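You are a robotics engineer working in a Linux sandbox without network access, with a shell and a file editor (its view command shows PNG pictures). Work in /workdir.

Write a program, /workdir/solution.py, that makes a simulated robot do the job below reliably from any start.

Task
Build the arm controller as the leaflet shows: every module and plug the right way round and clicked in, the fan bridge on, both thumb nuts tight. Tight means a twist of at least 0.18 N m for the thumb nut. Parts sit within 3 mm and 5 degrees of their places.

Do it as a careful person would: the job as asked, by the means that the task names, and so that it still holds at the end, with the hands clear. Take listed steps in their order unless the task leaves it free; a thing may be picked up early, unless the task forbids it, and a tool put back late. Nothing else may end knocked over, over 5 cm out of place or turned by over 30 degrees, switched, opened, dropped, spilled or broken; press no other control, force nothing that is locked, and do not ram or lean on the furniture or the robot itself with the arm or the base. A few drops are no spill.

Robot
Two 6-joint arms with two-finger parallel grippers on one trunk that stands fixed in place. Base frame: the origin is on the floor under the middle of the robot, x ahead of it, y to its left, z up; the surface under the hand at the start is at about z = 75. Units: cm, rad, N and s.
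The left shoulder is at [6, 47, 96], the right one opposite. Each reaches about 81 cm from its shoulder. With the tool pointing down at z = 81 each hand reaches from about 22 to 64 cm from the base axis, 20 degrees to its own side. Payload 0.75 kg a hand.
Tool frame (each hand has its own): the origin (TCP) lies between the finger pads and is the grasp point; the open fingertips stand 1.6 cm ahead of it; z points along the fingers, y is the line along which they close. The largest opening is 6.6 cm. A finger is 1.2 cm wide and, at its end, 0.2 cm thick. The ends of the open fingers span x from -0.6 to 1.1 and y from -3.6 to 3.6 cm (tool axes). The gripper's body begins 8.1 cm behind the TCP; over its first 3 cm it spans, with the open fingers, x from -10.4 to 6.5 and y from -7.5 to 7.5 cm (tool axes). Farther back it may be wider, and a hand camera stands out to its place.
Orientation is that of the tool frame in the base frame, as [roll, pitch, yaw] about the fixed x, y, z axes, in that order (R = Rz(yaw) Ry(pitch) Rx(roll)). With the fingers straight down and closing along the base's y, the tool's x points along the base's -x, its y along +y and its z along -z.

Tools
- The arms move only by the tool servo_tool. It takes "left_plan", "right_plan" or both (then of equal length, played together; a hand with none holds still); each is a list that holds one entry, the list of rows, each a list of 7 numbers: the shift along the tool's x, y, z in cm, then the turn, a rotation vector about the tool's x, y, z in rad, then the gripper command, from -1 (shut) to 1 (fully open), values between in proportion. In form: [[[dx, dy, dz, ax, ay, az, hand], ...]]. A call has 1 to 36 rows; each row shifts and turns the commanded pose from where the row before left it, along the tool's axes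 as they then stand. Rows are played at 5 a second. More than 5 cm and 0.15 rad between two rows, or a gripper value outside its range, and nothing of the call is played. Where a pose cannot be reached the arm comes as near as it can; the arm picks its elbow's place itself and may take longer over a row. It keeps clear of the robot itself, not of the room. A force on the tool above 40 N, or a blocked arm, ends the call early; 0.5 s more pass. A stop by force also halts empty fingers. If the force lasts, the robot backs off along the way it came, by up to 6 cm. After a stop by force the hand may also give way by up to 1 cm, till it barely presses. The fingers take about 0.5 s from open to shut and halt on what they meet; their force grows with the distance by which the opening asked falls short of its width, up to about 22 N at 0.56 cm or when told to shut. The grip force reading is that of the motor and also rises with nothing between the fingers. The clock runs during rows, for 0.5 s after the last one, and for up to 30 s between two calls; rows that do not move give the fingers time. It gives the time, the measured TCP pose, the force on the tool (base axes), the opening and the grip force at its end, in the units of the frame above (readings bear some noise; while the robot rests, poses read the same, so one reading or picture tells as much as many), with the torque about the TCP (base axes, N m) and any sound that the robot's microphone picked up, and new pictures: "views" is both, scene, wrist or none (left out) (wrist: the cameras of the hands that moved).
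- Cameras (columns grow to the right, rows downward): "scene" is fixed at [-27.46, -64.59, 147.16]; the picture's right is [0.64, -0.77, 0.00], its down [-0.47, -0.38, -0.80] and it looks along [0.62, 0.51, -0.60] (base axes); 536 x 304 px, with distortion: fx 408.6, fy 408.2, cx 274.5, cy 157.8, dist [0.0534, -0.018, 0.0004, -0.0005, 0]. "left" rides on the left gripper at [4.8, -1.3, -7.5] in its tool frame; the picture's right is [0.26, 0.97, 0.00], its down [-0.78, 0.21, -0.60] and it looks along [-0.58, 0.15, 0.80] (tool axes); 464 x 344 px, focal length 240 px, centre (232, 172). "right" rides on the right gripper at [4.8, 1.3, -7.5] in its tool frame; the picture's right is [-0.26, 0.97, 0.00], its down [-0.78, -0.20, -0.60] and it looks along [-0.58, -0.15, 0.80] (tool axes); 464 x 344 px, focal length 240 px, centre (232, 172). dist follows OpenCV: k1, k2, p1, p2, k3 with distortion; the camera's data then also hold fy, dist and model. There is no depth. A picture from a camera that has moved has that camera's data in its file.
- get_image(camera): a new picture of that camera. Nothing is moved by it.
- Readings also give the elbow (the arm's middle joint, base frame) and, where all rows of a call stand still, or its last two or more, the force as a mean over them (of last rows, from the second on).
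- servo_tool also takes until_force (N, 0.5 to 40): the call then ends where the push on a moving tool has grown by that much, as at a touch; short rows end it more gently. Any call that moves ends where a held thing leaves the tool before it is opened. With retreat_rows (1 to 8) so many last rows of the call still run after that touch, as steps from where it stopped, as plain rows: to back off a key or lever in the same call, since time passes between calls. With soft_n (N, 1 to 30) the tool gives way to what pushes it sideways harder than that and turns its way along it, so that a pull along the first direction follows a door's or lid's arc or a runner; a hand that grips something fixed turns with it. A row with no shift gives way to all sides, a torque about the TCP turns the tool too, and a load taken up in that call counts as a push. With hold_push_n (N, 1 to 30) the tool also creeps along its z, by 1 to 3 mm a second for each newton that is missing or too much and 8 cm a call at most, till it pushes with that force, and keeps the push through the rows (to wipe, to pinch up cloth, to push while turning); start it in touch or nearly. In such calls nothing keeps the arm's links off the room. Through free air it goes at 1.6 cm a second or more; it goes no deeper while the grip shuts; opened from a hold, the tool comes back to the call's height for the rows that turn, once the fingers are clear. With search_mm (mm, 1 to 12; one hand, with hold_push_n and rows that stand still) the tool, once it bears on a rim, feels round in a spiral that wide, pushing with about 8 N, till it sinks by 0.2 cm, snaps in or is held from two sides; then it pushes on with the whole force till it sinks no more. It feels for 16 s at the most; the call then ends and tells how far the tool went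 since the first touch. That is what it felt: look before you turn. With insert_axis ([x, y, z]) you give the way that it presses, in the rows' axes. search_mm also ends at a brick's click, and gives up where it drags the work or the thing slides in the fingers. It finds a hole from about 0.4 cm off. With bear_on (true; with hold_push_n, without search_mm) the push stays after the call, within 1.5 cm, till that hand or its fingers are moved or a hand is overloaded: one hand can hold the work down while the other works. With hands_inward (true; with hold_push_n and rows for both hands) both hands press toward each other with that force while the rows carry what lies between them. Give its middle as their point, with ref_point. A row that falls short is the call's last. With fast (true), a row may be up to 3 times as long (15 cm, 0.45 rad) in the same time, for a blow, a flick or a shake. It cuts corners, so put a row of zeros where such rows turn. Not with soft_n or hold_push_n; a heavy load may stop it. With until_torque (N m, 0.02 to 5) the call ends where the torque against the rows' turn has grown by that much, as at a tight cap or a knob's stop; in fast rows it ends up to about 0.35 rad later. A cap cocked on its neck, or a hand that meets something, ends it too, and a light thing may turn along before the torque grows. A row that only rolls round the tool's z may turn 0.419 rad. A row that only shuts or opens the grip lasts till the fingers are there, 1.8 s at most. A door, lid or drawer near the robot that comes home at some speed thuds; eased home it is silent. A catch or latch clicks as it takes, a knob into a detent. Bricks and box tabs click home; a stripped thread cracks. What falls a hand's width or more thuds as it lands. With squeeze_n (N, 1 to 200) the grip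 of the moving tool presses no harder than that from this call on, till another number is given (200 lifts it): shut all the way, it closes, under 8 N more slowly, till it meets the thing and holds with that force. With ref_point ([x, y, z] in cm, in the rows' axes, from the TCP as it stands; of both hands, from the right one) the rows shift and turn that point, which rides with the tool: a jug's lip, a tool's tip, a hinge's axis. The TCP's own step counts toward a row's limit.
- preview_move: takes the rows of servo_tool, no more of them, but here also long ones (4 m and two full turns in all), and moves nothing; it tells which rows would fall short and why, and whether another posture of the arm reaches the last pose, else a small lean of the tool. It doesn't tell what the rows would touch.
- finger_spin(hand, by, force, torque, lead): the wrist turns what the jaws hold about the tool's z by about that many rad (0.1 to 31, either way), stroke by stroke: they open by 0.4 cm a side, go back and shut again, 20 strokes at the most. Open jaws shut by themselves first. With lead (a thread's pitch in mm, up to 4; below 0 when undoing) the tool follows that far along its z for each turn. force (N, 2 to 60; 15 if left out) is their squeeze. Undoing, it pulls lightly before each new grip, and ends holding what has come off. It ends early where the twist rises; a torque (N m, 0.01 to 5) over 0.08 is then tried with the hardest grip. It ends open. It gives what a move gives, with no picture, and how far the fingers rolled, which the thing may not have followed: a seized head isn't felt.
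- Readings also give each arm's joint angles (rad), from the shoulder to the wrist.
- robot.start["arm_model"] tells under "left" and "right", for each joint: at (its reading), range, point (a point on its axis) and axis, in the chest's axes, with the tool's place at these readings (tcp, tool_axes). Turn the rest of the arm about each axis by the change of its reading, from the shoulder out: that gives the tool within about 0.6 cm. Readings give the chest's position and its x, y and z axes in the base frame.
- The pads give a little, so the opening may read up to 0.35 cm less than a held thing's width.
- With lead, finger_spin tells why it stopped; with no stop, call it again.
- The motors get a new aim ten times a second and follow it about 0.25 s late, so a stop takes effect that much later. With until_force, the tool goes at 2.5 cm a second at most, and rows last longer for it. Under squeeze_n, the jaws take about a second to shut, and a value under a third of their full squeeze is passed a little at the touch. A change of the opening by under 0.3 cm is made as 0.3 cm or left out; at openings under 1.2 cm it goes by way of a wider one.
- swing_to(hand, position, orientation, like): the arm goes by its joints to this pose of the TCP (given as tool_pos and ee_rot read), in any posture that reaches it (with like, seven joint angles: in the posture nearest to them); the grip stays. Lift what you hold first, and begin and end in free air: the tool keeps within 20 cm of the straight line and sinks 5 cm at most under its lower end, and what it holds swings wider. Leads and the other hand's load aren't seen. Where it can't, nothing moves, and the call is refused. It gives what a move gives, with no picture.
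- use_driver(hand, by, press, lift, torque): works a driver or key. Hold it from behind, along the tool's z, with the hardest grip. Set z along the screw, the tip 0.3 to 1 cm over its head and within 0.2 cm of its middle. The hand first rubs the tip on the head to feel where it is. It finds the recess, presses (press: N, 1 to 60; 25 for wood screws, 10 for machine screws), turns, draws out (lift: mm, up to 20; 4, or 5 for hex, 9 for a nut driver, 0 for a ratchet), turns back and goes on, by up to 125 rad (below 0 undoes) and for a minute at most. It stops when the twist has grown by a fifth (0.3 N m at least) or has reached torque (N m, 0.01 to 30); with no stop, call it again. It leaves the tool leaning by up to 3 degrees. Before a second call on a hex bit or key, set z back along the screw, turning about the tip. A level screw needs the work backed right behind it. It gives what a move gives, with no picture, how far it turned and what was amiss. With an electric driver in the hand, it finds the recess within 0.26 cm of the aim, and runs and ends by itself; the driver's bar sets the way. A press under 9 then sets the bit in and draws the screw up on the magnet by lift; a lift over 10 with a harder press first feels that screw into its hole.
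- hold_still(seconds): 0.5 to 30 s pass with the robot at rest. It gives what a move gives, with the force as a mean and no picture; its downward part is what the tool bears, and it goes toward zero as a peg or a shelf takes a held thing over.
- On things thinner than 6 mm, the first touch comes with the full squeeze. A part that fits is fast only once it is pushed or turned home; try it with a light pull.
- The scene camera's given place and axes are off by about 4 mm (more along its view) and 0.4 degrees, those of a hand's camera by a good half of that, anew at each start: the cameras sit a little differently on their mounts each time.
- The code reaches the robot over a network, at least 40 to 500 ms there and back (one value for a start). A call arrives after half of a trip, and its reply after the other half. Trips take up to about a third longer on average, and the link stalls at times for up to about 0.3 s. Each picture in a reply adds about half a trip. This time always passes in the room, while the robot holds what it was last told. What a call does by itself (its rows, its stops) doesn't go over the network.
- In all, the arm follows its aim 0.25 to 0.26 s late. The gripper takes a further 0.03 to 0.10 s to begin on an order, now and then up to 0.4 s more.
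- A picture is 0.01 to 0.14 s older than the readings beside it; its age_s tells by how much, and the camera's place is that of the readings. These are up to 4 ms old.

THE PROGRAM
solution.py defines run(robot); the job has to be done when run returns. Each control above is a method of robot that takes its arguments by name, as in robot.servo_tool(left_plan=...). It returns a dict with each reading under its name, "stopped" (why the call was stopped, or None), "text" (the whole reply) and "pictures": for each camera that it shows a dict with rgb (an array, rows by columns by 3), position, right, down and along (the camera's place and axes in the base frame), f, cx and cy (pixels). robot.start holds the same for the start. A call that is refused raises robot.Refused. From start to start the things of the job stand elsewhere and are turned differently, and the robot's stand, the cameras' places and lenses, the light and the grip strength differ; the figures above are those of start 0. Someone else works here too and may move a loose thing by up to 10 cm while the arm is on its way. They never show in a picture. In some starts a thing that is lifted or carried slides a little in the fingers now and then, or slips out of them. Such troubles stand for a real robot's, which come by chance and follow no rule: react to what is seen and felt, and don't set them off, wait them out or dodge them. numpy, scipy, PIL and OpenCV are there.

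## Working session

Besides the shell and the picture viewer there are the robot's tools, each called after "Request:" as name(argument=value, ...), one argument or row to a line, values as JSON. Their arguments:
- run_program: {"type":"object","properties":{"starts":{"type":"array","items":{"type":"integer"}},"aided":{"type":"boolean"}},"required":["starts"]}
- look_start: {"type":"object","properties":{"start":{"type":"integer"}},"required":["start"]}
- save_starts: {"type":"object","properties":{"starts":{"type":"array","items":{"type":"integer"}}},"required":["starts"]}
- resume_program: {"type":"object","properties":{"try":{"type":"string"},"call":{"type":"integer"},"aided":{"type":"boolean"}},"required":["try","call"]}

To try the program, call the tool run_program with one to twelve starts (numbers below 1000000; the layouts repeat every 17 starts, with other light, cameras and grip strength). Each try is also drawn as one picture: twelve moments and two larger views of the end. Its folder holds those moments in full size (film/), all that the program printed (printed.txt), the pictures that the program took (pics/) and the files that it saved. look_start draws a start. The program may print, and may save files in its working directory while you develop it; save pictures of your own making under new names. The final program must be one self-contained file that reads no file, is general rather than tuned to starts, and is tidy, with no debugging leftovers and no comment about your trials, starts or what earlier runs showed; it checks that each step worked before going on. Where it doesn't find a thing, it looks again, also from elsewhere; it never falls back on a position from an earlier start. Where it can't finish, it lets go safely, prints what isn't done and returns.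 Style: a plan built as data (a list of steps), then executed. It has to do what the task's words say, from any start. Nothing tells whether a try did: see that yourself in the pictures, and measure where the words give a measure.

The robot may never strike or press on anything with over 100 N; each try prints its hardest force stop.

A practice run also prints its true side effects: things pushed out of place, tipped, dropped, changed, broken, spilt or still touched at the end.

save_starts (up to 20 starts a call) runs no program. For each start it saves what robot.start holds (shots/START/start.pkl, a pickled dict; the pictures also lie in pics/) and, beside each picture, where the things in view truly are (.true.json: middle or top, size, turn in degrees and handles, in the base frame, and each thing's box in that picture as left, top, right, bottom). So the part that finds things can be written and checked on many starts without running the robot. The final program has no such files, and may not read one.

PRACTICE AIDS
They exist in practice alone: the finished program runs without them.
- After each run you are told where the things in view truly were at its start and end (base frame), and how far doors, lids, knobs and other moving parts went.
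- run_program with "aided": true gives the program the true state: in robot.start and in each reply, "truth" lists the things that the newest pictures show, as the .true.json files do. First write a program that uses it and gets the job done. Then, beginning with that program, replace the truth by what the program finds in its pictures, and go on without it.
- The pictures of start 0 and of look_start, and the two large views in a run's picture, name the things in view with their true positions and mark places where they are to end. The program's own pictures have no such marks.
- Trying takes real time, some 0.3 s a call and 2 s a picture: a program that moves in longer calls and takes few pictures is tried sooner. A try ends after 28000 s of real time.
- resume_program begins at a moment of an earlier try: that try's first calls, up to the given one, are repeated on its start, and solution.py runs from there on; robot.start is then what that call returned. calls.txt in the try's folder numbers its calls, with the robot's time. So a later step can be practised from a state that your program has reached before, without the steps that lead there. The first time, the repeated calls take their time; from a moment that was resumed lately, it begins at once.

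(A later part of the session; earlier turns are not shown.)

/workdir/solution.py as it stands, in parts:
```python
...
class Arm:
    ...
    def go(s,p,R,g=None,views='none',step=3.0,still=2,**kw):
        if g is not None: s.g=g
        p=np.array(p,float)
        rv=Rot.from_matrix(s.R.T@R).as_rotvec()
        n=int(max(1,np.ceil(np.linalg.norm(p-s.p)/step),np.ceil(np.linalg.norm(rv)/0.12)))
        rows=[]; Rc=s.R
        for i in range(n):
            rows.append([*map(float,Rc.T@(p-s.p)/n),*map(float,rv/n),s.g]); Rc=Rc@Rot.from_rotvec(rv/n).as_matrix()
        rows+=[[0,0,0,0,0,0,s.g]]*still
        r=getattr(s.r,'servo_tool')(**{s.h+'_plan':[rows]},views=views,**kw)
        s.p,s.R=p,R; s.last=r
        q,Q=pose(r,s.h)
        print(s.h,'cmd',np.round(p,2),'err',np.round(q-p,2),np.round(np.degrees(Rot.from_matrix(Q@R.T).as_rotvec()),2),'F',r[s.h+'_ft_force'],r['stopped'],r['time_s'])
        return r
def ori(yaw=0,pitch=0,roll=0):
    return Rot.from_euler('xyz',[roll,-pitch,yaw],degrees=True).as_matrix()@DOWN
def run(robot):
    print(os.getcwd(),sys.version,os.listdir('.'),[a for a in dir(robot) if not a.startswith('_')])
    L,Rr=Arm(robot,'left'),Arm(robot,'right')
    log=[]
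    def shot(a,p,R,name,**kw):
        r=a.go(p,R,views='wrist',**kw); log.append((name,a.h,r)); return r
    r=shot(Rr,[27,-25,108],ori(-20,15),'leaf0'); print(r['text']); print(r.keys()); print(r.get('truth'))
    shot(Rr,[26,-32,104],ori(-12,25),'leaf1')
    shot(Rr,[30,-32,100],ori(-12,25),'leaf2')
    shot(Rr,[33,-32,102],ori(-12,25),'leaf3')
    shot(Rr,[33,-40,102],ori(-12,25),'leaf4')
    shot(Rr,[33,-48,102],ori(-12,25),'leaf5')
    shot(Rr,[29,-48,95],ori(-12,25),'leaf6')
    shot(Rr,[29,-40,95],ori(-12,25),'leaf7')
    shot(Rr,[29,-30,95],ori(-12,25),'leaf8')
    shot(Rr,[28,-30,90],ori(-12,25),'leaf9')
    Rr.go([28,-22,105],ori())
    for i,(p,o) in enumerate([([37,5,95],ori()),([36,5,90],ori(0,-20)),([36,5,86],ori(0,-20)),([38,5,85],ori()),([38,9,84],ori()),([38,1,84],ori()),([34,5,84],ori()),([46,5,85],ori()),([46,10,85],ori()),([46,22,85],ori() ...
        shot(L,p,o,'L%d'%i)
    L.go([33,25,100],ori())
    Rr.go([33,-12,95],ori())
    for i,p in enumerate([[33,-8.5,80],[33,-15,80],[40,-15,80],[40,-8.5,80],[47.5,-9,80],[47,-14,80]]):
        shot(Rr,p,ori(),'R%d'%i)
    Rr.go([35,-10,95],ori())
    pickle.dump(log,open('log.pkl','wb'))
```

```bash
cd /workdir; ls runs/002_start0 runs/002_start0/pics | head -100 | tr '\n' ' '; echo; head -c 5000 runs/002_start0/printed.txt; echo; head -5 runs/002_start0/calls.txt
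```

```text
runs/002_start0: calls.txt film film.png log.pkl pics printed.txt solution.py  runs/002_start0/pics: 000_left.json 000_left.png 000_right.json 000_right.png 000_scene.json 000_scene.png 001_right.json 001_right.png 002_right.json 002_right.png 003_right.json 003_right.png 005_right.json 005_right.png 006_right.json 006_right.png 007_right.json 007_right.png 009_right.json 009_right.png 010_right.json 010_right.png 011_right.json 011_right.png 013_right.json 013_right.png 015_left.json 015_left.png 017_left.json 017_left.png 018_left.json 018_left.png 019_left.json 019_left.png 021_left.json 021_left.png 022_left.json 022_left.png 023_left.json 023_left.png 025_left.json 025_left.png 026_left.json 026_left.png 027_left.json 027_left.png 029_left.json 029_left.png 030_left.json 030_left.png 031_left.json 031_left.png 033_left.json 033_left.png 037_right.json 037_right.png 038_right.json 038_right.png 040_right.json 040_right.png 041_right.json 041_right.png 042_right.json 042_right.png 044_right.json 044_right.png 
/workdir/runs/002_start0 3.13.15 (main, Aug  5 2026, 12:25:43) [GCC 15.3.0] ['.link', 'solution.py', 'printed.txt', 'pics'] ['Refused', 'start']
right cmd [ 27. -25. 108.] err [-0.01  0.03 -0.16] [0.26 0.14 0.08] F [1.5, 3.1, 1.5] None 2.3
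time_s: 2.3
left_tool_pos: [39.33, 13.51, 96.88]
left_ee_rot: [3.127, -0.014, 3.136]
left_ft_force: [-1.8, 2.5, -1.2]
left_mean force: [-2.68, 2.57, -1.38]
left_ft_torque: [-0.05, -0.09, 0.0]
left_width: 6.6
left_grasp_force: 0.1
left_joint angles: [0.787, 0.429, 0.0, 1.272, 0.0, 1.459, 0.782]
left_elbow: [18.61, 34.3, 120.8]
right_tool_pos: [26.99, -24.97, 107.84]
right_ee_rot: [3.138, 0.258, 2.793]
right_ft_force: [1.5, 3.1, 1.5]
right_mean force: [1.77, 2.58, 1.18]
right_ft_torque: [0.1, -0.02, 0.04]
right_width: 6.6
right_grasp_force: 0.1
right_joint angles: [0.972, -0.239, 0.0, 1.789, -0.248, 1.524, 1.323]
right_elbow: [5.31, -48.1, 126.61]
right joints allow a turn about the tool's z of: [1.571, -4.363]
chest position: [-0.01, -0.01, 95.99]
chest axes: [[1.0, 0.0, 0.0], [0.0, 1.0, 0.0], [0.0, 0.0, 1.0]]
dict_keys(['stopped', 'text', 'time_s', 'left_tool_pos', 'left_ee_rot', 'left_ft_force', 'left_mean force', 'left_ft_torque', 'left_width', 'left_grasp_force', 'left_joint angles', 'left_elbow', 'right_tool_pos', 'right_ee_rot', 'right_ft_force', 'right_mean force', 'right_ft_torque', 'right_width', 'right_grasp_force', 'right_joint angles', 'right_elbow', "right joints allow a turn about the tool's z of", 'chest position', 'chest axes', 'truth', 'pictures'])
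[{'name': 'fan bridge', 'centre': [48.2, 5.0, 76.2], 'size': [18.0, 4.4, 1.6], 'yaw': -90.0, 'tilt': 0, 'foot_top_z': [75.4, 77.0]}, {'name': 'processor module', 'centre': [46.5, 23.0, 76.3], 'size': [5.2, 2.4, 1.9], 'yaw': -90.0, 'tilt': 0, 'foot_top_z': [75.4, 77.3]}, {'name': 'regulator module', 'centre': [47.5, -9.0, 76.4], 'size': [3.4, 2.2, 1.9], 'yaw': -90.0, 'tilt': 0, 'foot_top_z': [75.4, 77.3]}, {'name': 'relay', 'centre': [47.5, -16.0, 76.6], 'size': [2.0, 1.6, 2.4], 'yaw': -90.0, 'tilt': 0, 'foot_top_z': [75.4, 77.8]}, {'name': 'driver module', 'centre': [40.0, 18.5, 76.5], 'size': [1.8, 2.2, 2.2], 'yaw': -90.0, 'tilt': 0, 'foot_top_z': [75.4, 77.6]}, {'name': 'driver module', 'centre': [40.0, 25.5, 76.5], 'size': [1.8, 2.2, 2.2], 'yaw': -90.0, 'tilt': 0, 'foot_top_z': [75.4, 77.6]}, {'name': 'driver module', 'centre': [33.5, 18.5, 76.5], 'size': [1.8, 2.2, 2.2], 'yaw': -90.0, 'tilt': 0, 'foot_top_z': [75.4, 77.6]}, {'name': 'terminal plug', 'centre': [33.0, -8.5, 76.5], 'size': [2.2, 1.4, 2.2], 'yaw': -90.0, 'tilt': 0, 'foot_top_z': [75.4, 77.6]}, {'name': 'terminal plug', 'centre': [33.0, -15.5, 76.5], 'size': [2.2, 1.4, 2.2], 'yaw': -90.0, 'tilt': 0, 'foot_top_z': [75.4, 77.6]}, {'name': 'thumb nut', 'centre': [40.2, -8.5, 76.1], 'size': [2.6, 2.6, 1.4], 'yaw': -90.0, 'tilt': 0, 'foot_top_z': [75.4, 76.8]}, {'name': 'thumb nut', 'centre': [40.2, -15.5, 76.1], 'size': [2.6, 2.6, 1.4], 'yaw': -90.0, 'tilt': 0, 'foot_top_z': [75.4, 76.8]}, {'name': 'controller board', 'centre': [37.7, 5.0, 78.4], 'size': [18.4, 12.0, 6.0], 'yaw': -90.0, 'tilt': 0, 'foot_top_z': [75.4, 81.4]}, {'name': 'antistatic work tray', 'centre': [40.5, 5.0, 75.5], 'size': [50.0, 21.0, 1.0], 'yaw': -90.0, 'tilt': 0, 'foot_top_z': [75.0, 76.0]}, {'name': 'barrel power plug', 'centre': [62.0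, 4.7, 76.1], 'size': [1.0, 1.0, 4.2], 'yaw': -124.0, 'tilt': 88, 'foot_top_z': [75.5, 76.7]}, {'name': 'motor power cord', 'centre': [61.3, 24.2, 75.8], 'corners': [[69.7, 41.8, 80.3], [69.7, 41.8, 80.3], [56.1, 9.3, 75.2], [60.1, 6.0, 76.2]], 'top_z': 80.3}, {'name': 'barrel power jack', 'centre': [64.6, 2.9, 76.0], 'size': [1.4, 1.2, 3.7], 'yaw': -124.0, 'tilt': 88, 'foot_top_z': [75.3, 76.7]}]
right cmd [ 26. -32. 104.] err [-0.07  0.13 -0.05] [ 0.45 -0.02 -0.09] F [0.9, 1.6, 1.5] None 4.4
right cmd [ 30. -32. 100.] err [-0.22  0.13  0.41] [ 1.07 -0.33 -0.17] F [0.0, 0.6, 2.0] None 6.3
right cmd [ 33. -32. 102.] err [-0.25  0.01 -0.09] [ 0.62 -0.23  0.12] F [-2.2, -1.9, -1.8] None 8.2
right cmd [ 33. -40. 102.] err [-0.11  0.   -0.12] [ 0.6   0.18 -0.04] F [2.5, 1.8, 1.2] None 10.3
right cmd [ 33. -48. 102.] err [-0.24  0.   -0.16] [1.   0.27 0.01] F [3.3, 0.9, 1.6] None 12.3
right cmd [ 29. -48.  95.] err [-0.04  0.17 -0.04] [ 1.11  0.07 -0.09] F [3.0, -0.4, 0.4] None 14.4
right cmd [ 29. -40.  95.] err [-0.23  0.05 -0.02] [ 0.82 -0.04 -0.15] F [-1.2, -2.1, -1.4] None 16.4
right cmd [ 29. -30.  95.] err [-0.28 -0.02 -0.09] [ 0.66 -0.06 -0.11] F [-1.4, -2.5, -1.0] None 18.7
right cmd [ 28. -30.  90.] err [0.13 0.3  0.45] [ 0.92 -0.54 -0.33] F [0.4, 0.0, 2.1] None 20.6
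right cmd [ 28. -22. 105.] err [-0.27 -0.01  0.03] [ 0.38 -0.4   0.09] F [-2.3, -1.5, -1.4] None 23.2
left cmd [37.  5. 95.] err [0.07 0.19 0.11] [-0.09  0.   -0.03] F [-4.3, 5.2, -2.4] None 25.3
left cmd [36.  5. 90.] err [0.26 0.09 0.25] [ 0.19 -0.29  0.25] F [-4.6, 4.3, 0.5] None 27.4
left cmd [36.  5. 86.] err [ 0.3  -0.06  0.67] [-0.3  -0.52  0.31] F [1.2, -0.9, 2.0] None
1 2.3 s servo_tool
2 4.4 s servo_tool
3 6.3 s servo_tool
4 8.2 s servo_tool
5 10.3 s servo_tool
```

View /workdir/runs/002_start0/film.png

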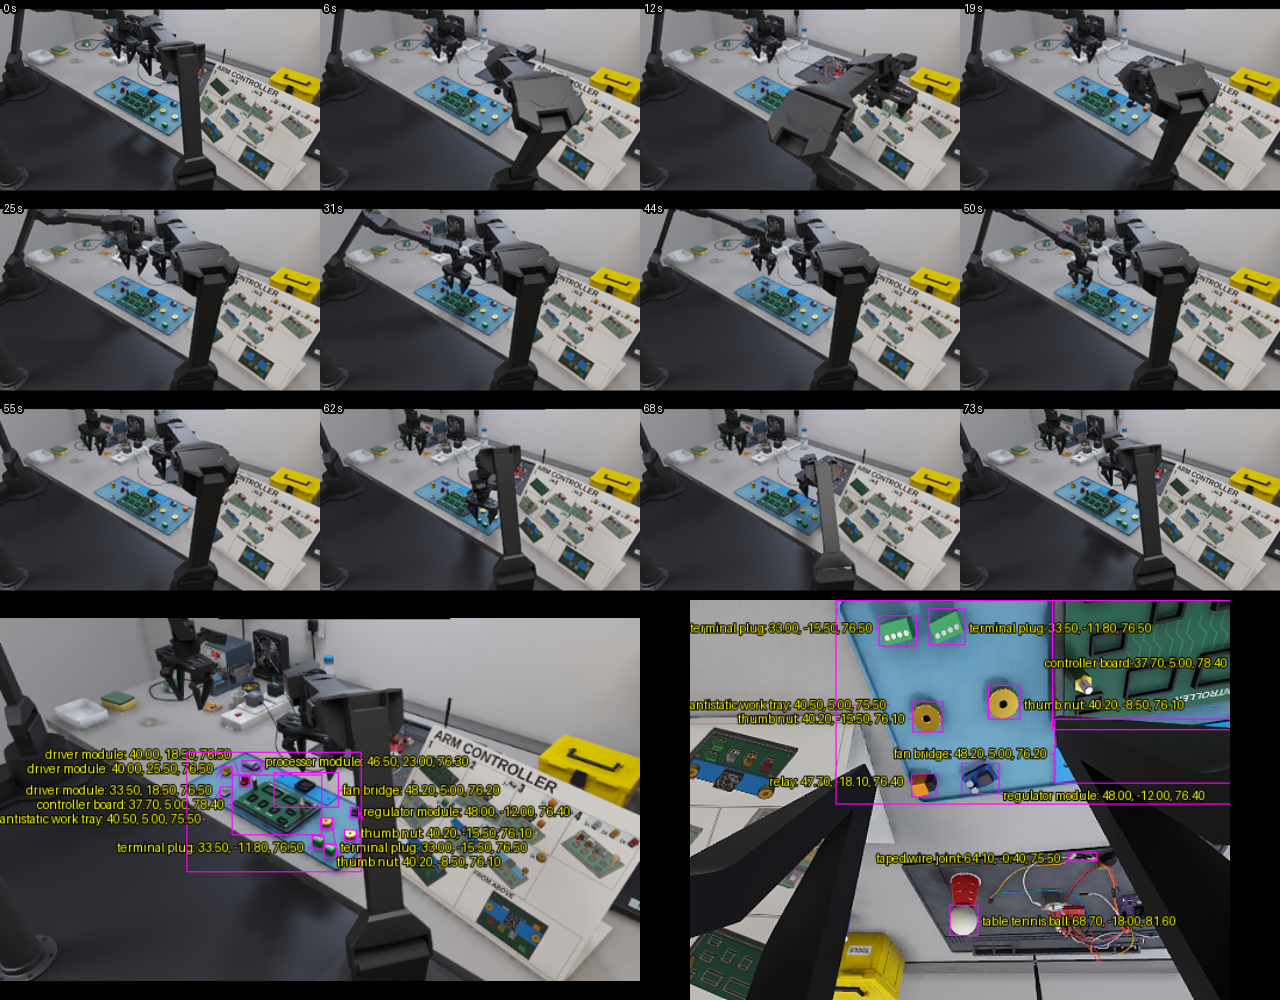

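```bash
cd /workdir; cat > mont.py <<'E'
import cv2,numpy as np,pickle
def mont(ims,cols,out,scale=1,labels=None):
    ims=[cv2.resize(np.ascontiguousarray(i),None,fx=scale,fy=scale,interpolation=cv2.INTER_CUBIC) for i in ims]
    if labels:
        for i,l in zip(ims,labels): cv2.putText(i,str(l),(4,16),0,0.55,(255,0,255),2)
    H=max(i.shape[0] for i in ims);W=max(i.shape[1] for i in ims)
    ims=[np.pad(i,((0,H-i.shape[0]),(0,W-i.shape[1]),(0,0))) for i in ims]
    while len(ims)%cols: ims.append(ims[0]*0)
    cv2.imwrite(out,np.vstack([np.hstack(ims[i:i+cols]) for i in range(0,len(ims),cols)])[...,::-1])
E
python3 - <<'E'
from mont import *
log=pickle.load(open('runs/002_start0/log.pkl','rb'))
d={n:r['pictures'][h]['rgb'] for n,h,r in log}
mont([d['leaf%d'%i][::-1,::-1] for i in range(1,10)],3,'v/a.png',1.3,list(range(1,10)))
E
```

```text
(no output)
```

View /workdir/v/a.png

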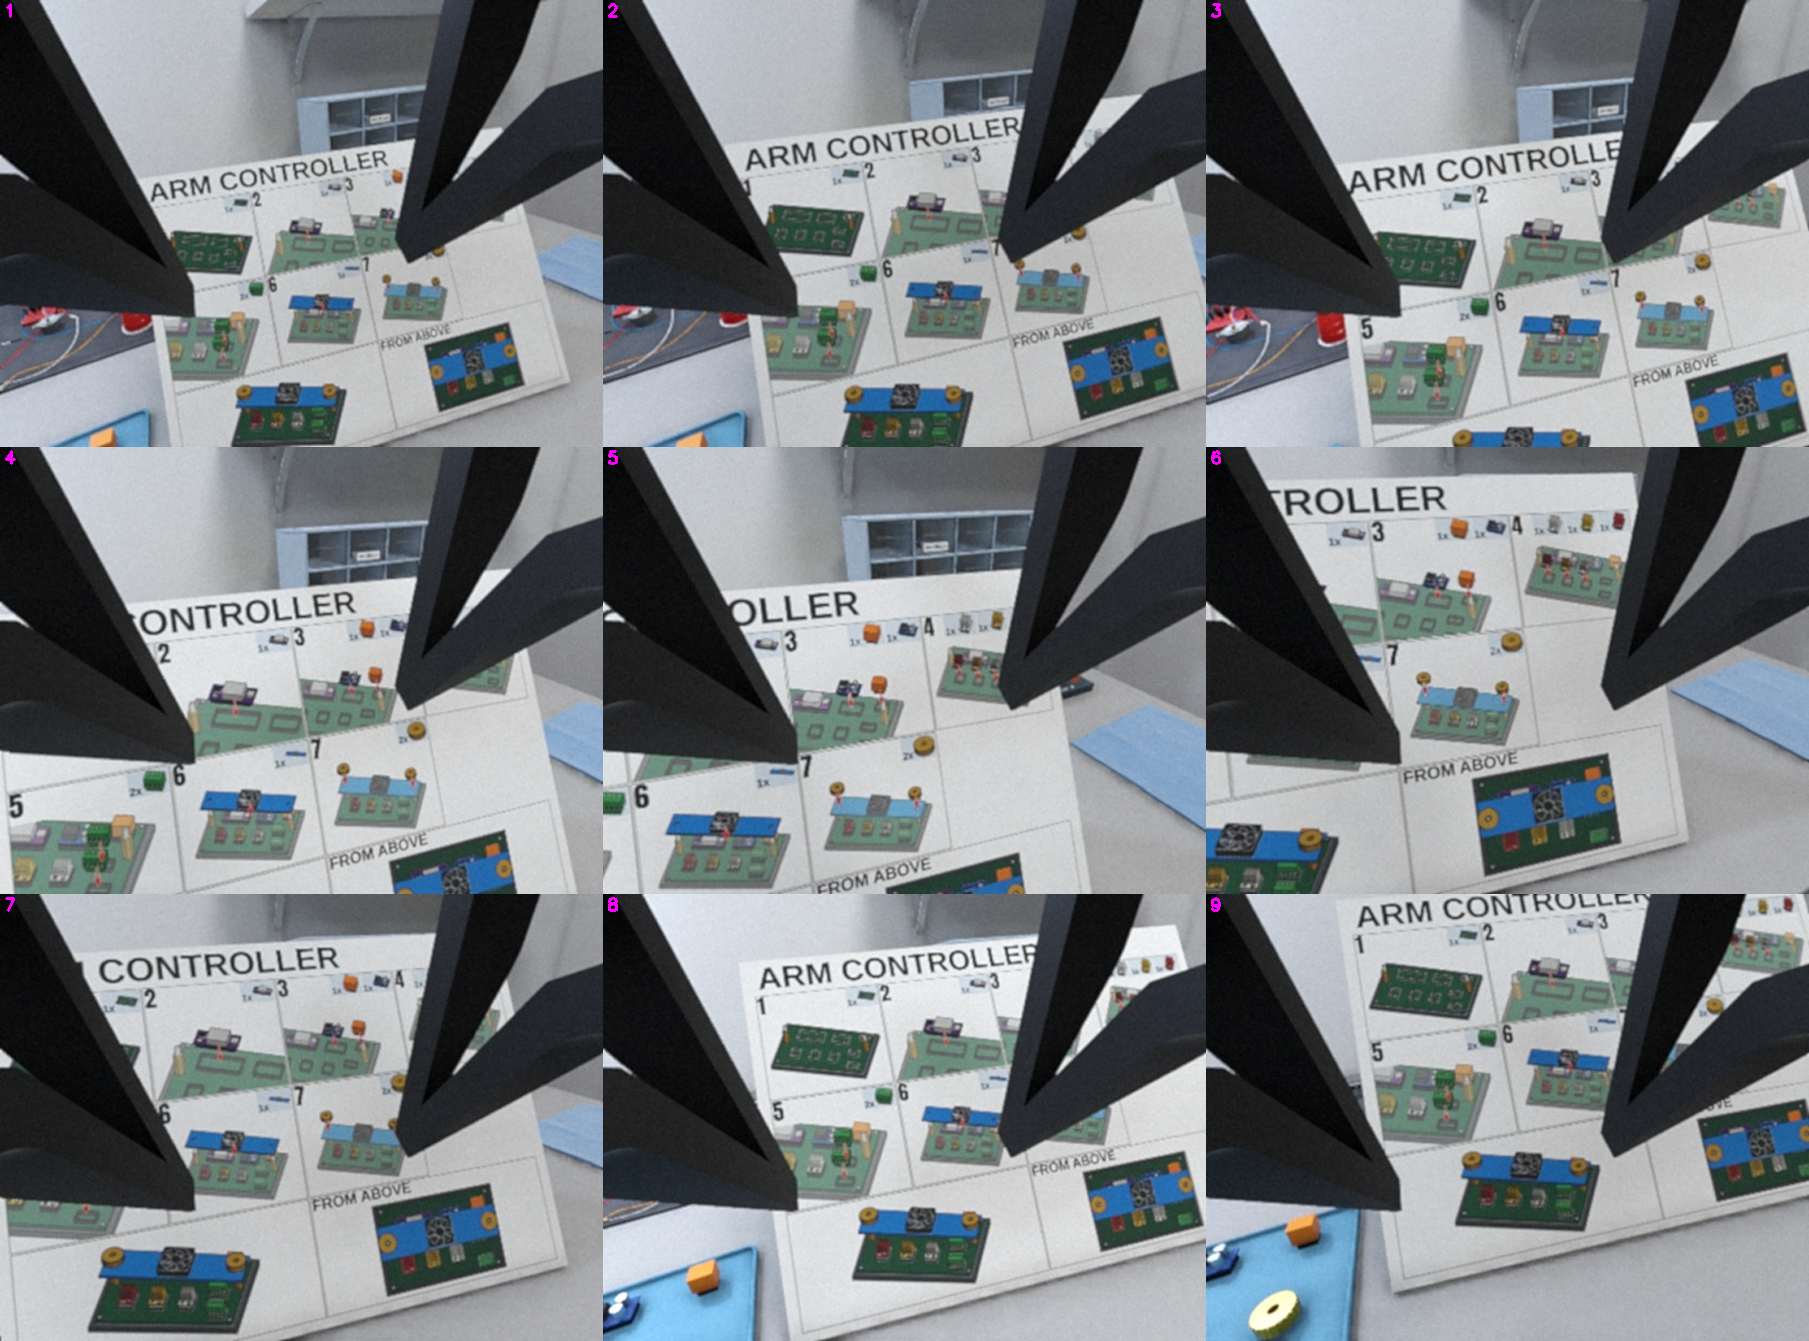

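```bash
cd /workdir; python3 - <<'E'
from mont import *
log=pickle.load(open('runs/002_start0/log.pkl','rb'))
d={n:r['pictures'][h]['rgb'] for n,h,r in log}
mont([d['L%d'%i][::-1,::-1] for i in [1,2,3,4,5,6]],3,'v/a.png',1.35,[1,2,3,4,5,6])
k=['L7','L8','L10','L11','L12','L13','R0','R3','R4']
mont([d[i][::-1,::-1][100:344,60:400] for i in k],3,'v/b.png',1.6,k)
E
```

```text
(no output)
```

View /workdir/v/a.png

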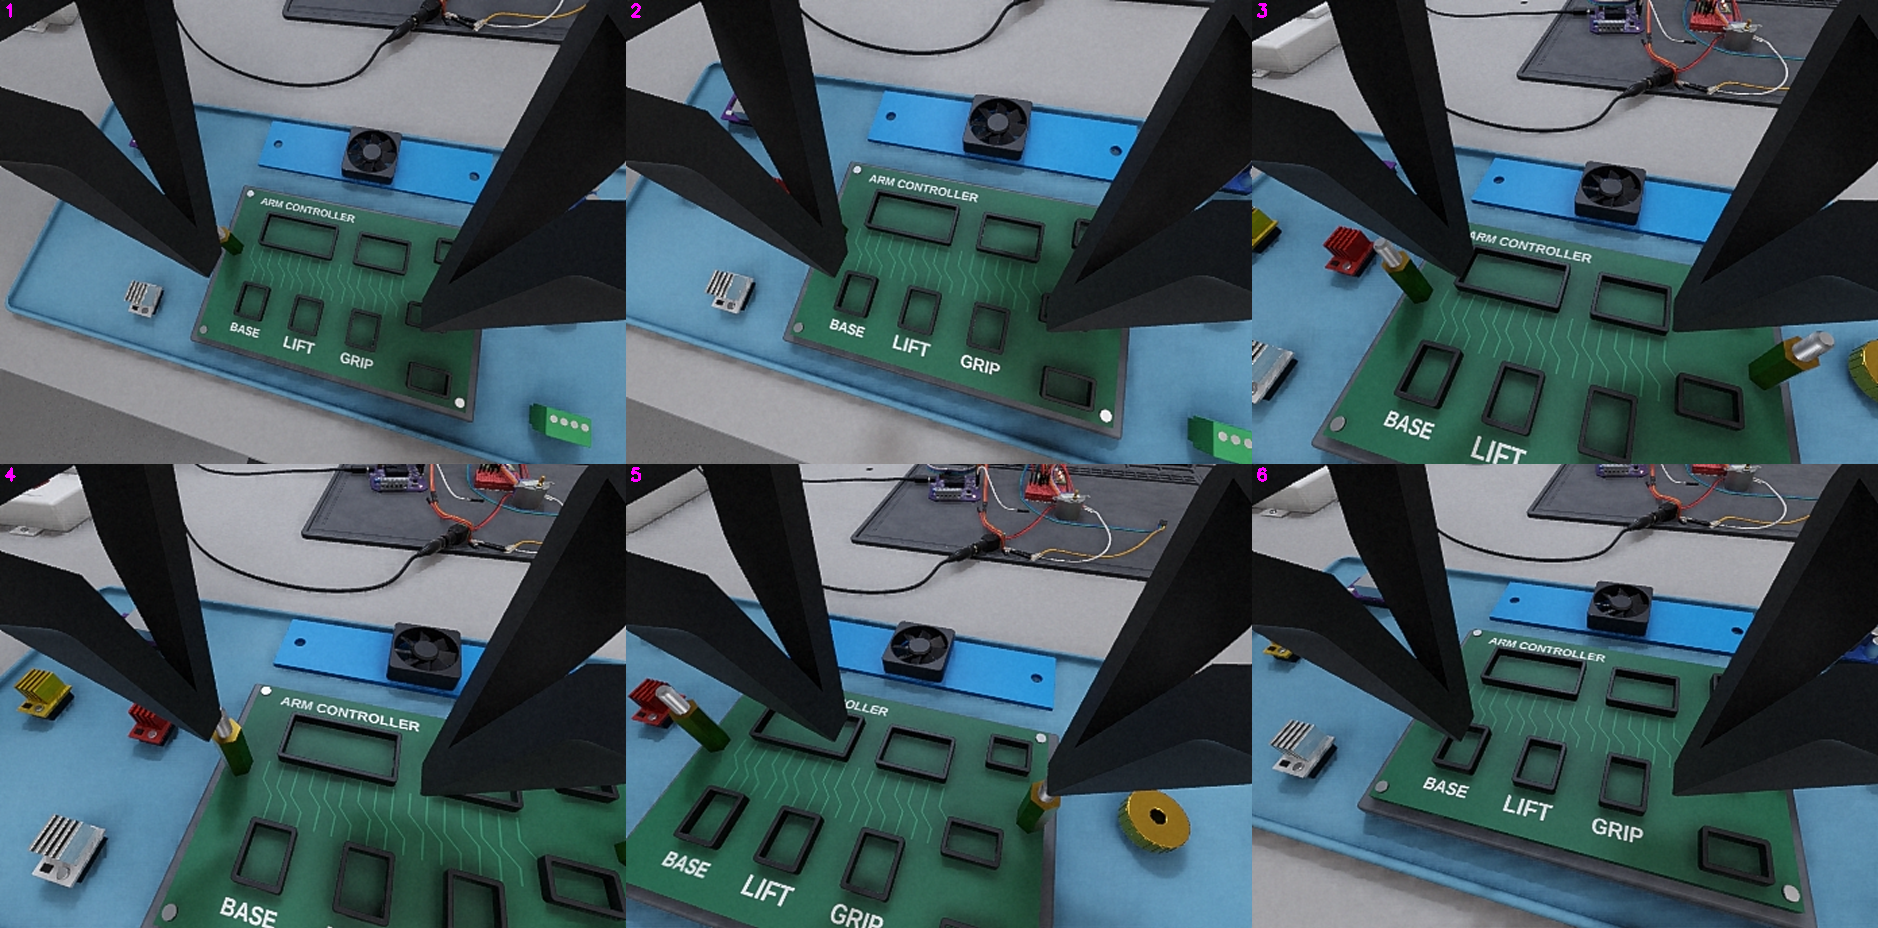

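View /workdir/v/b.png

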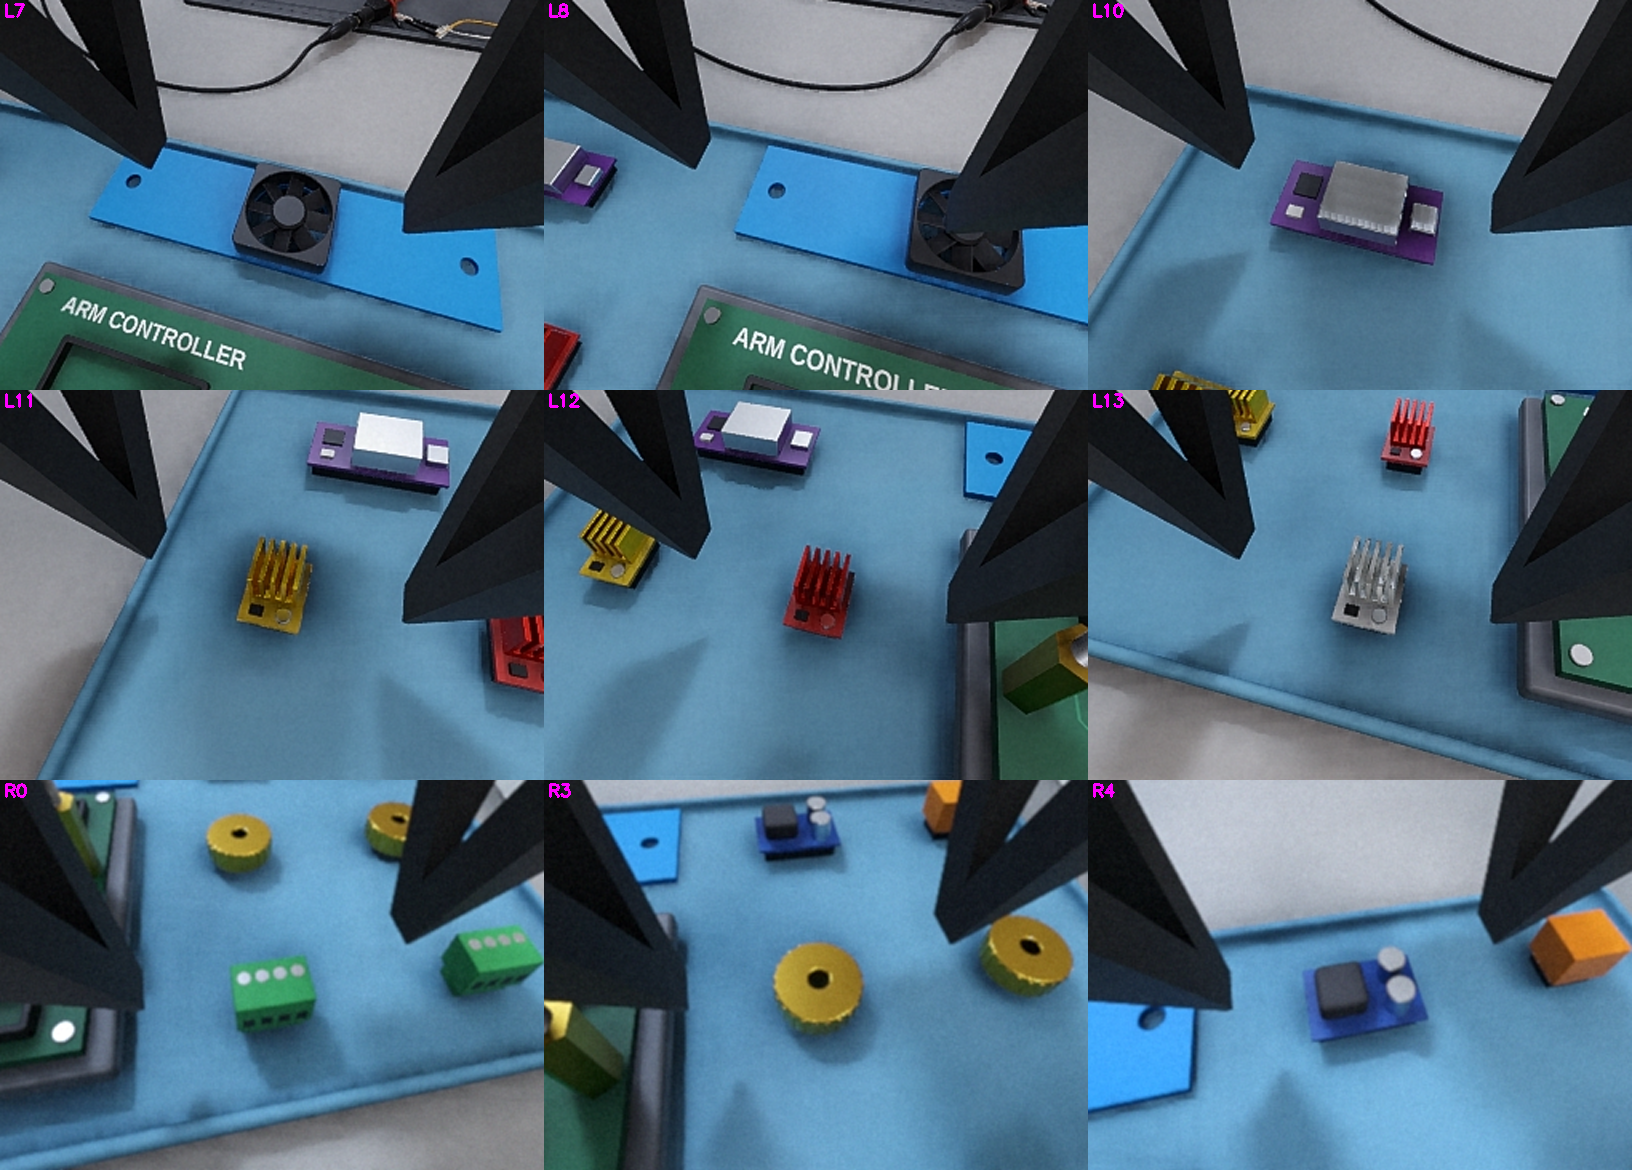

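Request:
save_starts(
  starts=[20,37,54,71,88,105,122,139],
)

```text
shots/20: start.pkl, pics/000_scene.true.json, pics/000_right.true.json, pics/000_left.true.json
shots/37: start.pkl, pics/000_scene.true.json, pics/000_right.true.json, pics/000_left.true.json
shots/54: start.pkl, pics/000_scene.true.json, pics/000_right.true.json, pics/000_left.true.json
shots/71: start.pkl, pics/000_scene.true.json, pics/000_right.true.json, pics/000_left.true.json
shots/88: start.pkl, pics/000_scene.true.json, pics/000_right.true.json, pics/000_left.true.json
shots/105: start.pkl, pics/000_scene.true.json, pics/000_right.true.json, pics/000_left.true.json
shots/122: start.pkl, pics/000_scene.true.json, pics/000_right.true.json, pics/000_left.true.json
shots/139: start.pkl, pics/000_scene.true.json, pics/000_right.true.json, pics/000_left.true.json
```

```bash
cd /workdir; python3 - <<'E'
import cv2,numpy as np,glob,json,os
for s in sorted(int(x) for x in os.listdir('shots')):
    o=[]
    for c in ('left','right'):
        im=cv2.imread(f'shots/{s}/pics/000_{c}.png'); g=cv2.cvtColor(im,cv2.COLOR_BGR2GRAY).astype(np.float32)
        a=np.hypot(cv2.Sobel(g,-1,1,0),cv2.Sobel(g,-1,0,1)); b=cv2.GaussianBlur(g,(0,0),2); b=np.hypot(cv2.Sobel(b,-1,1,0),cv2.Sobel(b,-1,0,1))
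        flat=b<4; n=(g-cv2.GaussianBlur(g,(0,0),2))[flat&(g>90)].std()
        o.append('%s sharp %.2f noise %.1f mean %s'%(c,np.percentile(a,99.5)/np.percentile(b,99.5),n,np.percentile(im.reshape(-1,3),80,axis=0)[::-1]))
    t=[x for x in json.load(open(f'shots/{s}/pics/000_right.true.json'))['things'] if 'board' in x['name'] or 'leaflet' in x['name']]
    print(s,*o,[(x['centre'],x['yaw']) for x in t] if s>16 or s==3 else '')
E
```

```text
0 left sharp 3.12 noise 2.7 mean [156. 160. 179.] right sharp 2.16 noise 2.5 mean [175. 179. 193.] 
1 left sharp 2.36 noise 2.4 mean [168. 159. 160.] right sharp 2.98 noise 3.2 mean [186. 179. 175.] 
2 left sharp 2.33 noise 2.1 mean [181. 172. 178.] right sharp 3.39 noise 4.7 mean [185. 171. 163.] 
3 left sharp 2.39 noise 2.8 mean [191. 181. 182.] right sharp 2.51 noise 2.5 mean [186. 180. 181.] [([43.9, -44.9, 88.3], -99.0), ([32.7, 5.0, 78.4], -90.0)]
4 left sharp 1.93 noise 1.9 mean [190. 183. 184.] right sharp 2.02 noise 2.1 mean [189. 194. 199.] 
5 left sharp 2.43 noise 1.3 mean [156. 149. 150.] right sharp 2.65 noise 2.8 mean [168. 172. 179.] 
6 left sharp 1.92 noise 2.1 mean [192. 189. 186.] right sharp 2.34 noise 2.3 mean [178. 176. 177.] 
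7 left sharp 2.49 noise 1.8 mean [190. 178. 171.] right sharp 1.96 noise 1.9 mean [206. 197. 194.] 
8 left sharp 2.88 noise 2.1 mean [195. 182. 178.] right sharp 2.18 noise 2.6 mean [176. 167. 162.] 
9 left sharp 2.54 noise 1.6 mean [173. 156. 153.] right sharp 2.97 noise 2.9 mean [162. 155. 160.] 
10 left sharp 3.23 noise 1.8 mean [185. 184. 185.] right sharp 2.23 noise 1.9 mean [174. 167. 169.] 
11 left sharp 2.37 noise 2.2 mean [200. 196. 199.] right sharp 2.96 noise 2.8 mean [182. 173. 162.] 
12 left sharp 3.24 noise 3.1 mean [166. 163. 170.] right sharp 2.11 noise 2.4 mean [161. 163. 171.] 
13 left sharp 2.33 noise 2.6 mean [202. 199. 207.] right sharp 3.12 noise 2.9 mean [163. 153. 154.] 
14 left sharp 2.26 noise 1.5 mean [164. 167. 164.] right sharp 2.45 noise 1.9 mean [158. 147. 138.] 
15 left sharp 3.15 noise 2.3 mean [186. 178. 174.] right sharp 1.86 noise 2.0 mean [228. 216. 207.] 
16 left sharp 2.91 noise 2.1 mean [168. 165. 161.] right sharp 3.06 noise 2.7 mean [137. 140. 137.] 
20 left sharp 2.13 noise 1.5 mean [169. 161. 162.] right sharp 2.24 noise 2.3 mean [152. 148. 157.] [([32.7, 5.0, 78.4], -90.0), ([43.9, -44.9, 88.3], -99.0)]
37 left sharp 2.32 noise 1.9 mean [165. 170. 183.] right sharp 3.07 noise 3.1 mean [174. 172. 176.] [([32.7, 5.0, 78.4], -90.0), ([43.9, -44.9, 88.3], -99.0)]
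54 left sharp 3.02 noise 1.7 mean [180. 168. 164.] right sharp 2.66 noise 3.6 mean [210. 200. 193.] [([32.7, 5.0, 78.4], -90.0)]
71 left sharp 2.46 noise 2.1 mean [184. 172. 173.] right sharp 1.83 noise 1.7 mean [172. 164. 165.] [([32.7, 5.0, 78.4], -90.0)]
88 left sharp 2.10 noise 2.1 mean [211. 202. 206.] right sharp 3.22 noise 4.2 mean [182. 172. 170.] [([32.7, 5.0, 78.4], -90.0)]
105 left sharp 2.82 noise 2.0 mean [155. 150. 157.] right sharp 3.21 noise 3.5 mean [161. 160. 166.] [([32.7, 5.0, 78.4], -90.0), ([43.9, -44.9, 88.3], -99.0)]
122 left sharp 2.19 noise 1.7 mean [169. 158. 161.] right sharp 2.89 noise 3.0 mean [176. 165. 165.] [([32.7, 5.0, 78.4], -90.0), ([43.9, -44.9, 88.3], -99.0)]
139 left sharp 2.37 noise 2.5 mean [208. 207. 216.] right sharp 2.46 noise 2.9 mean [182. 176. 174.] [([32.7, 5.0, 78.4], -90.0)]
```

```bash
cd /workdir; python3 - <<'E'
s=open('solution.py').read()
s=s[:s.index('def run(robot):')]
s=s.replace("        print(s.h,'cmd'","        if 0 or r['stopped'] or np.linalg.norm(q-p)>2: print(s.h,'cmd'")
open('head0.py','w').write(s)
s+='''
def run(robot):
    L,Rr=Arm(robot,'left'),Arm(robot,'right')
    log=[]
    def shot(a,p,R,name,**kw):
        r=a.go(p,R,views='wrist',**kw); log.append((name,a.h,r,np.array(p),R)); return r
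    yaw=np.radians(-99); u=np.array([np.cos(yaw),np.sin(yaw),0]); d=np.array([-u[1],u[0],0]); z=np.array([0,0,1.])
    o=np.array([43.9,-44.9,75])-9.65*d; a=np.radians(28); up=np.sin(a)*d+np.cos(a)*z; n=-np.cos(a)*d+np.sin(a)*z
    Rr.go([28,-28,106],ori(-9,25))
    for i,(uu,vv) in enumerate([(-5,24),(5,24),(15,24),(5,16),(-5,16),(-14,16),(-10,9),(10,9)]):
        shot(Rr,o+uu*u+vv*up+4.5*n,ori(-9+9,22),'leaf%d'%i)
    Rr.go([26,-35,100],ori(-9,25)); Rr.go([26,-22,105],ori())
    def orbit(a,name,c,views):
        for yaw,pitch,ang,tz in views:
            R=ori(yaw,pitch); camoff=R@np.array([4.8,-1.3 if a.h=='left' else 1.3,-7.5])
            h=tz+camoff[2]-76.5
            dirn=np.array([np.cos(np.radians(yaw)),np.sin(np.radians(yaw)),0])
            side=R[:,1]*(-1.3 if a.h=='left' else 1.3)
            cam=np.array([c[0],c[1],76.5+h])-dirn*h*np.tan(np.radians(ang))+side
            p=cam-camoff
            if a.p[2]<87: a.go([a.p[0],a.p[1],88],a.R,still=0)
            a.go([p[0],p[1],max(88,p[2])],R,still=0)
            shot(a,p,R,'%s_%d_%d'%(name,yaw,pitch))
    std=[(0,0,28,81.5),(0,-25,5,82),(0,35,58,83),(-70,0,28,82),(-70,35,58,83),(-130,10,42,82),(60,0,28,85)]
    for name,c in (('proc',(41.5,23)),('yellow',(35,25.5))):
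        orbit(L,name,c,std)
    orbit(L,'white',(28.5,18.5),[(0,0,28,82),(-70,35,58,83)])
    orbit(L,'red',(35,18.5),[(0,0,28,85),(-70,35,58,83)])
    orbit(L,'bridge',(43.2,5),[(0,0,28,85),(0,-25,5,86),(0,25,50,86),(-60,0,28,85),(-60,25,55,86)])
    orbit(L,'board',(32.7,5),[(0,0,20,86),(0,-25,0,87),(0,-25,0,92),(0,25,50,86),(-60,0,20,86),(-70,30,55,86),(-120,0,20,87),(45,0,20,86)])
    L.go([33,5,95],ori());L.go([30,30,100],ori())
    Rr.go([30,-12,95],ori())
    std=[(0,0,28,81.5),(0,-25,5,82),(0,35,58,83),(70,0,28,82),(70,35,58,83)]
    orbit(Rr,'plug',(28,-8.5),std+[(130,10,42,82),(-60,0,28,85)])
    orbit(Rr,'nut',(35.2,-8.5),[(0,0,28,82),(0,35,58,83),(40,40,68,83)])
    orbit(Rr,'reg',(42.5,-9),[(0,0,28,81.5),(0,-25,5,82),(0,35,58,83),(60,0,28,82),(45,35,58,83),(-50,0,28,85)])
    orbit(Rr,'relay',(42.5,-15),[(0,0,28,81.5),(0,35,58,83),(-30,20,50,84)])
    Rr.go([35,-10,95],ori())
    orbit(Rr,'boardR',(32.7,2),[(0,0,20,86),(0,-25,0,87),(60,0,20,86),(70,30,55,86)])
    Rr.go([35,-10,95],ori())
    pickle.dump(log,open('log.pkl','wb'))
'''
open('solution.py','w').write(s)
E
```

```text
(no output)
```

Request:
run_program(
  starts=[105],
)

```text
start 105: the program ran to its end; ended at 298 s after 171 calls; force stops 0; side effects: none; picture: runs/004_start105/film.png
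truly, at the start (base frame, cm): fan bridge middle [43.2, 5.0, 76.2], turned -90.0 degrees; processor module middle [41.5, 23.0, 76.3], turned -90.0 degrees; regulator module middle [42.5, -9.0, 76.4], turned -90.0 degrees; relay middle [42.5, -16.0, 76.6], turned -90.0 degrees; driver module middle [35.0, 18.5, 76.5], turned -90.0 degrees; driver module middle [35.0, 25.5, 76.5], turned -90.0 degrees; driver module middle [28.5, 18.5, 76.5], turned -90.0 degrees; terminal plug middle [28.0, -8.5, 76.5], turned -90.0 degrees; terminal plug middle [28.0, -15.5, 76.5], turned -90.0 degrees; thumb nut middle [35.2, -8.5, 76.1], turned -90.0 degrees; thumb nut middle [35.2, -15.5, 76.1], turned -90.0 degrees; controller board middle [32.7, 5.0, 78.4], turned -90.0 degrees; antistatic work tray middle [35.5, 5.0, 75.5], turned -90.0 degrees; motor power cord middle [56.3, 24.2, 75.8]; barrel power plug middle [57.0, 4.7, 76.1], turned -124.0 degrees; controller leaflet middle [43.9, -44.9, 88.3], turned -99.0 degrees
truly, at the end (base frame, cm): fan bridge middle [43.2, 5.0, 76.2], turned -90.0 degrees; processor module middle [41.5, 23.0, 76.3], turned -90.0 degrees; regulator module middle [42.5, -9.0, 76.4], turned -90.0 degrees; driver module middle [35.0, 18.5, 76.5], turned -90.0 degrees; driver module middle [35.0, 25.5, 76.5], turned -90.0 degrees; driver module middle [28.5, 18.5, 76.5], turned -90.0 degrees; terminal plug middle [28.0, -8.5, 76.5], turned -90.0 degrees; terminal plug middle [28.0, -15.5, 76.5], turned -90.0 degrees; thumb nut middle [35.2, -8.5, 76.1], turned -90.0 degrees; thumb nut middle [35.2, -15.5, 76.1], turned -90.0 degrees; motor power cord middle [56.3, 24.2, 75.8]; bench power switch middle [57.5, 45.0, 78.1], turned to 10.0 degrees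 (shut -10.0, open 10.0); motor power adapter middle [64.7, 44.4, 79.9], turned -90.0 degrees; computer power cord middle [73.6, 29.5, 76.2]; computer power adapter middle [74.3, 44.4, 79.9], turned -90.0 degrees; barrel power plug middle [57.0, 4.7, 76.1], turned -124.0 degrees
truly, parts that move: bench scale tare button slides from 0 (shut) to 2 (open) mm: -0 at the start, -0 to -0 on the way, -0 at the end; bench power switch turns from -10 (shut) to 10 (open) degrees: 10 at the start, 10 to 10 on the way, 10 at the end
 260.0
right cmd [40.12 -6.16 85.  ] err [-22.19 -13.97   4.15] [  -4.71    6.67 -178.54] F [0.3, -0.6, 1.7] None 261.4
right cmd [40.12 -6.16 88.  ] err [-22.51 -14.49   3.39] [  -5.85    5.19 -178.1 ] F [-0.1, 0.0, -1.4] None 262.5
right cmd [ 40.65 -15.    88.  ] err [-23.48   3.21   4.47] [  -4.89    6.08 -178.73] F [-0.7, -2.8, -0.7] None 264.9
right cmd [ 40.65 -15.    81.5 ] err [-23.66   4.16   4.79] [  -4.55    6.6  -178.5 ] F [0.3, 0.8, 2.3] None 266.7
right cmd [ 40.65 -15.    88.  ] err [-23.64   3.33   3.58] [  -5.68    4.43 -178.23] F [-0.3, 0.5, -2.0] None 268.2
right cmd [ 34.91 -15.    88.  ] err [-12.06   3.46   4.07] [  -4.7     5.98 -178.46] F [-2.8, -3.1, -0.5] None 270.2
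right cmd [ 34.91 -15.    83.  ] err [-12.02   3.98   4.42] [  -4.65    6.63 -178.57] F [0.8, 0.9, 1.8] None 271.8
right cmd [ 34.91 -15.    88.  ] err [-12.06   3.55   3.17] [  -6.7     4.86 -178.28] F [0.5, -0.3, -1.1] None 273.1
right cmd [ 35.31 -10.85  88.  ] err [-12.65  -4.44   3.47] [  -6.36    5.79 -177.84] F [2.9, 3.5, -1.7] None 274.9
right cmd [ 35.31 -10.85  84.  ] err [-12.7   -4.3    4.22] [  -4.6     6.82 -178.31] F [0.8, 0.2, 1.6] None 276.5
right cmd [ 35. -10.  95.] err [-11.63  -6.91   3.14] [  -5.95    4.74 -178.85] F [1.0, 0.0, -2.0] None 279.1
right cmd [31.31  2.   88.  ] err [ -4.42 -29.93   2.49] [  -5.7     5.77 -178.33] F [3.0, 1.6, -0.1] None 280.8
right cmd [31.31  2.   86.  ] err [ -4.51 -29.99   3.  ] [  -4.46    6.78 -178.49] F [0.4, -0.1, 2.0] None 282.2
right cmd [31.31  2.   88.  ] err [ -4.77 -30.18   2.2 ] [  -6.15    5.85 -178.33] F [-0.5, 0.2, -2.1] None 283.4
right cmd [33.88  2.   88.  ] err [ -9.66 -30.23   2.83] [  -5.9     6.33 -178.64] F [1.3, 1.9, 0.3] None 284.9
right cmd [33.88  2.   87.  ] err [ -9.55 -30.07   3.17] [  -4.81    7.2  -178.37] F [0.3, 0.2, 2.0] None 286.3
right cmd [32.01  0.8  88.  ] err [ -6.9  -28.13   2.43] [ -5.77 -11.36 159.02] F [-2.7, -1.6, -0.4] None 288.7
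right cmd [32.01  0.8  86.  ] err [ -6.34 -27.6    2.84] [ -6.19 -11.84 158.87] F [1.5, -0.3, 1.6] None 290.1
right cmd [32.01  0.8  88.  ] err [ -6.92 -28.12   2.1 ] [ -5.16 -10.38 158.96] F [0.2, 1.2, -2.3] None 291.1
right cmd [28.76 -8.81 88.  ] err [ -2.46 -16.85   2.9 ] [-24.55 -37.41 145.12] F [-2.2, -2.2, 0.3] None 292.4
right cmd [28.76 -8.81 86.  ] err [ -1.68 -16.12   3.21] [-24.29 -36.77 145.31] F [-2.4, -1.4, -0.6] None 293.8
right cmd [ 35. -10.  95.] err [-16.02 -13.83   1.32] [-24.7  -37.44 145.07] F [0.6, 2.0, 0.4] None 297.4
```

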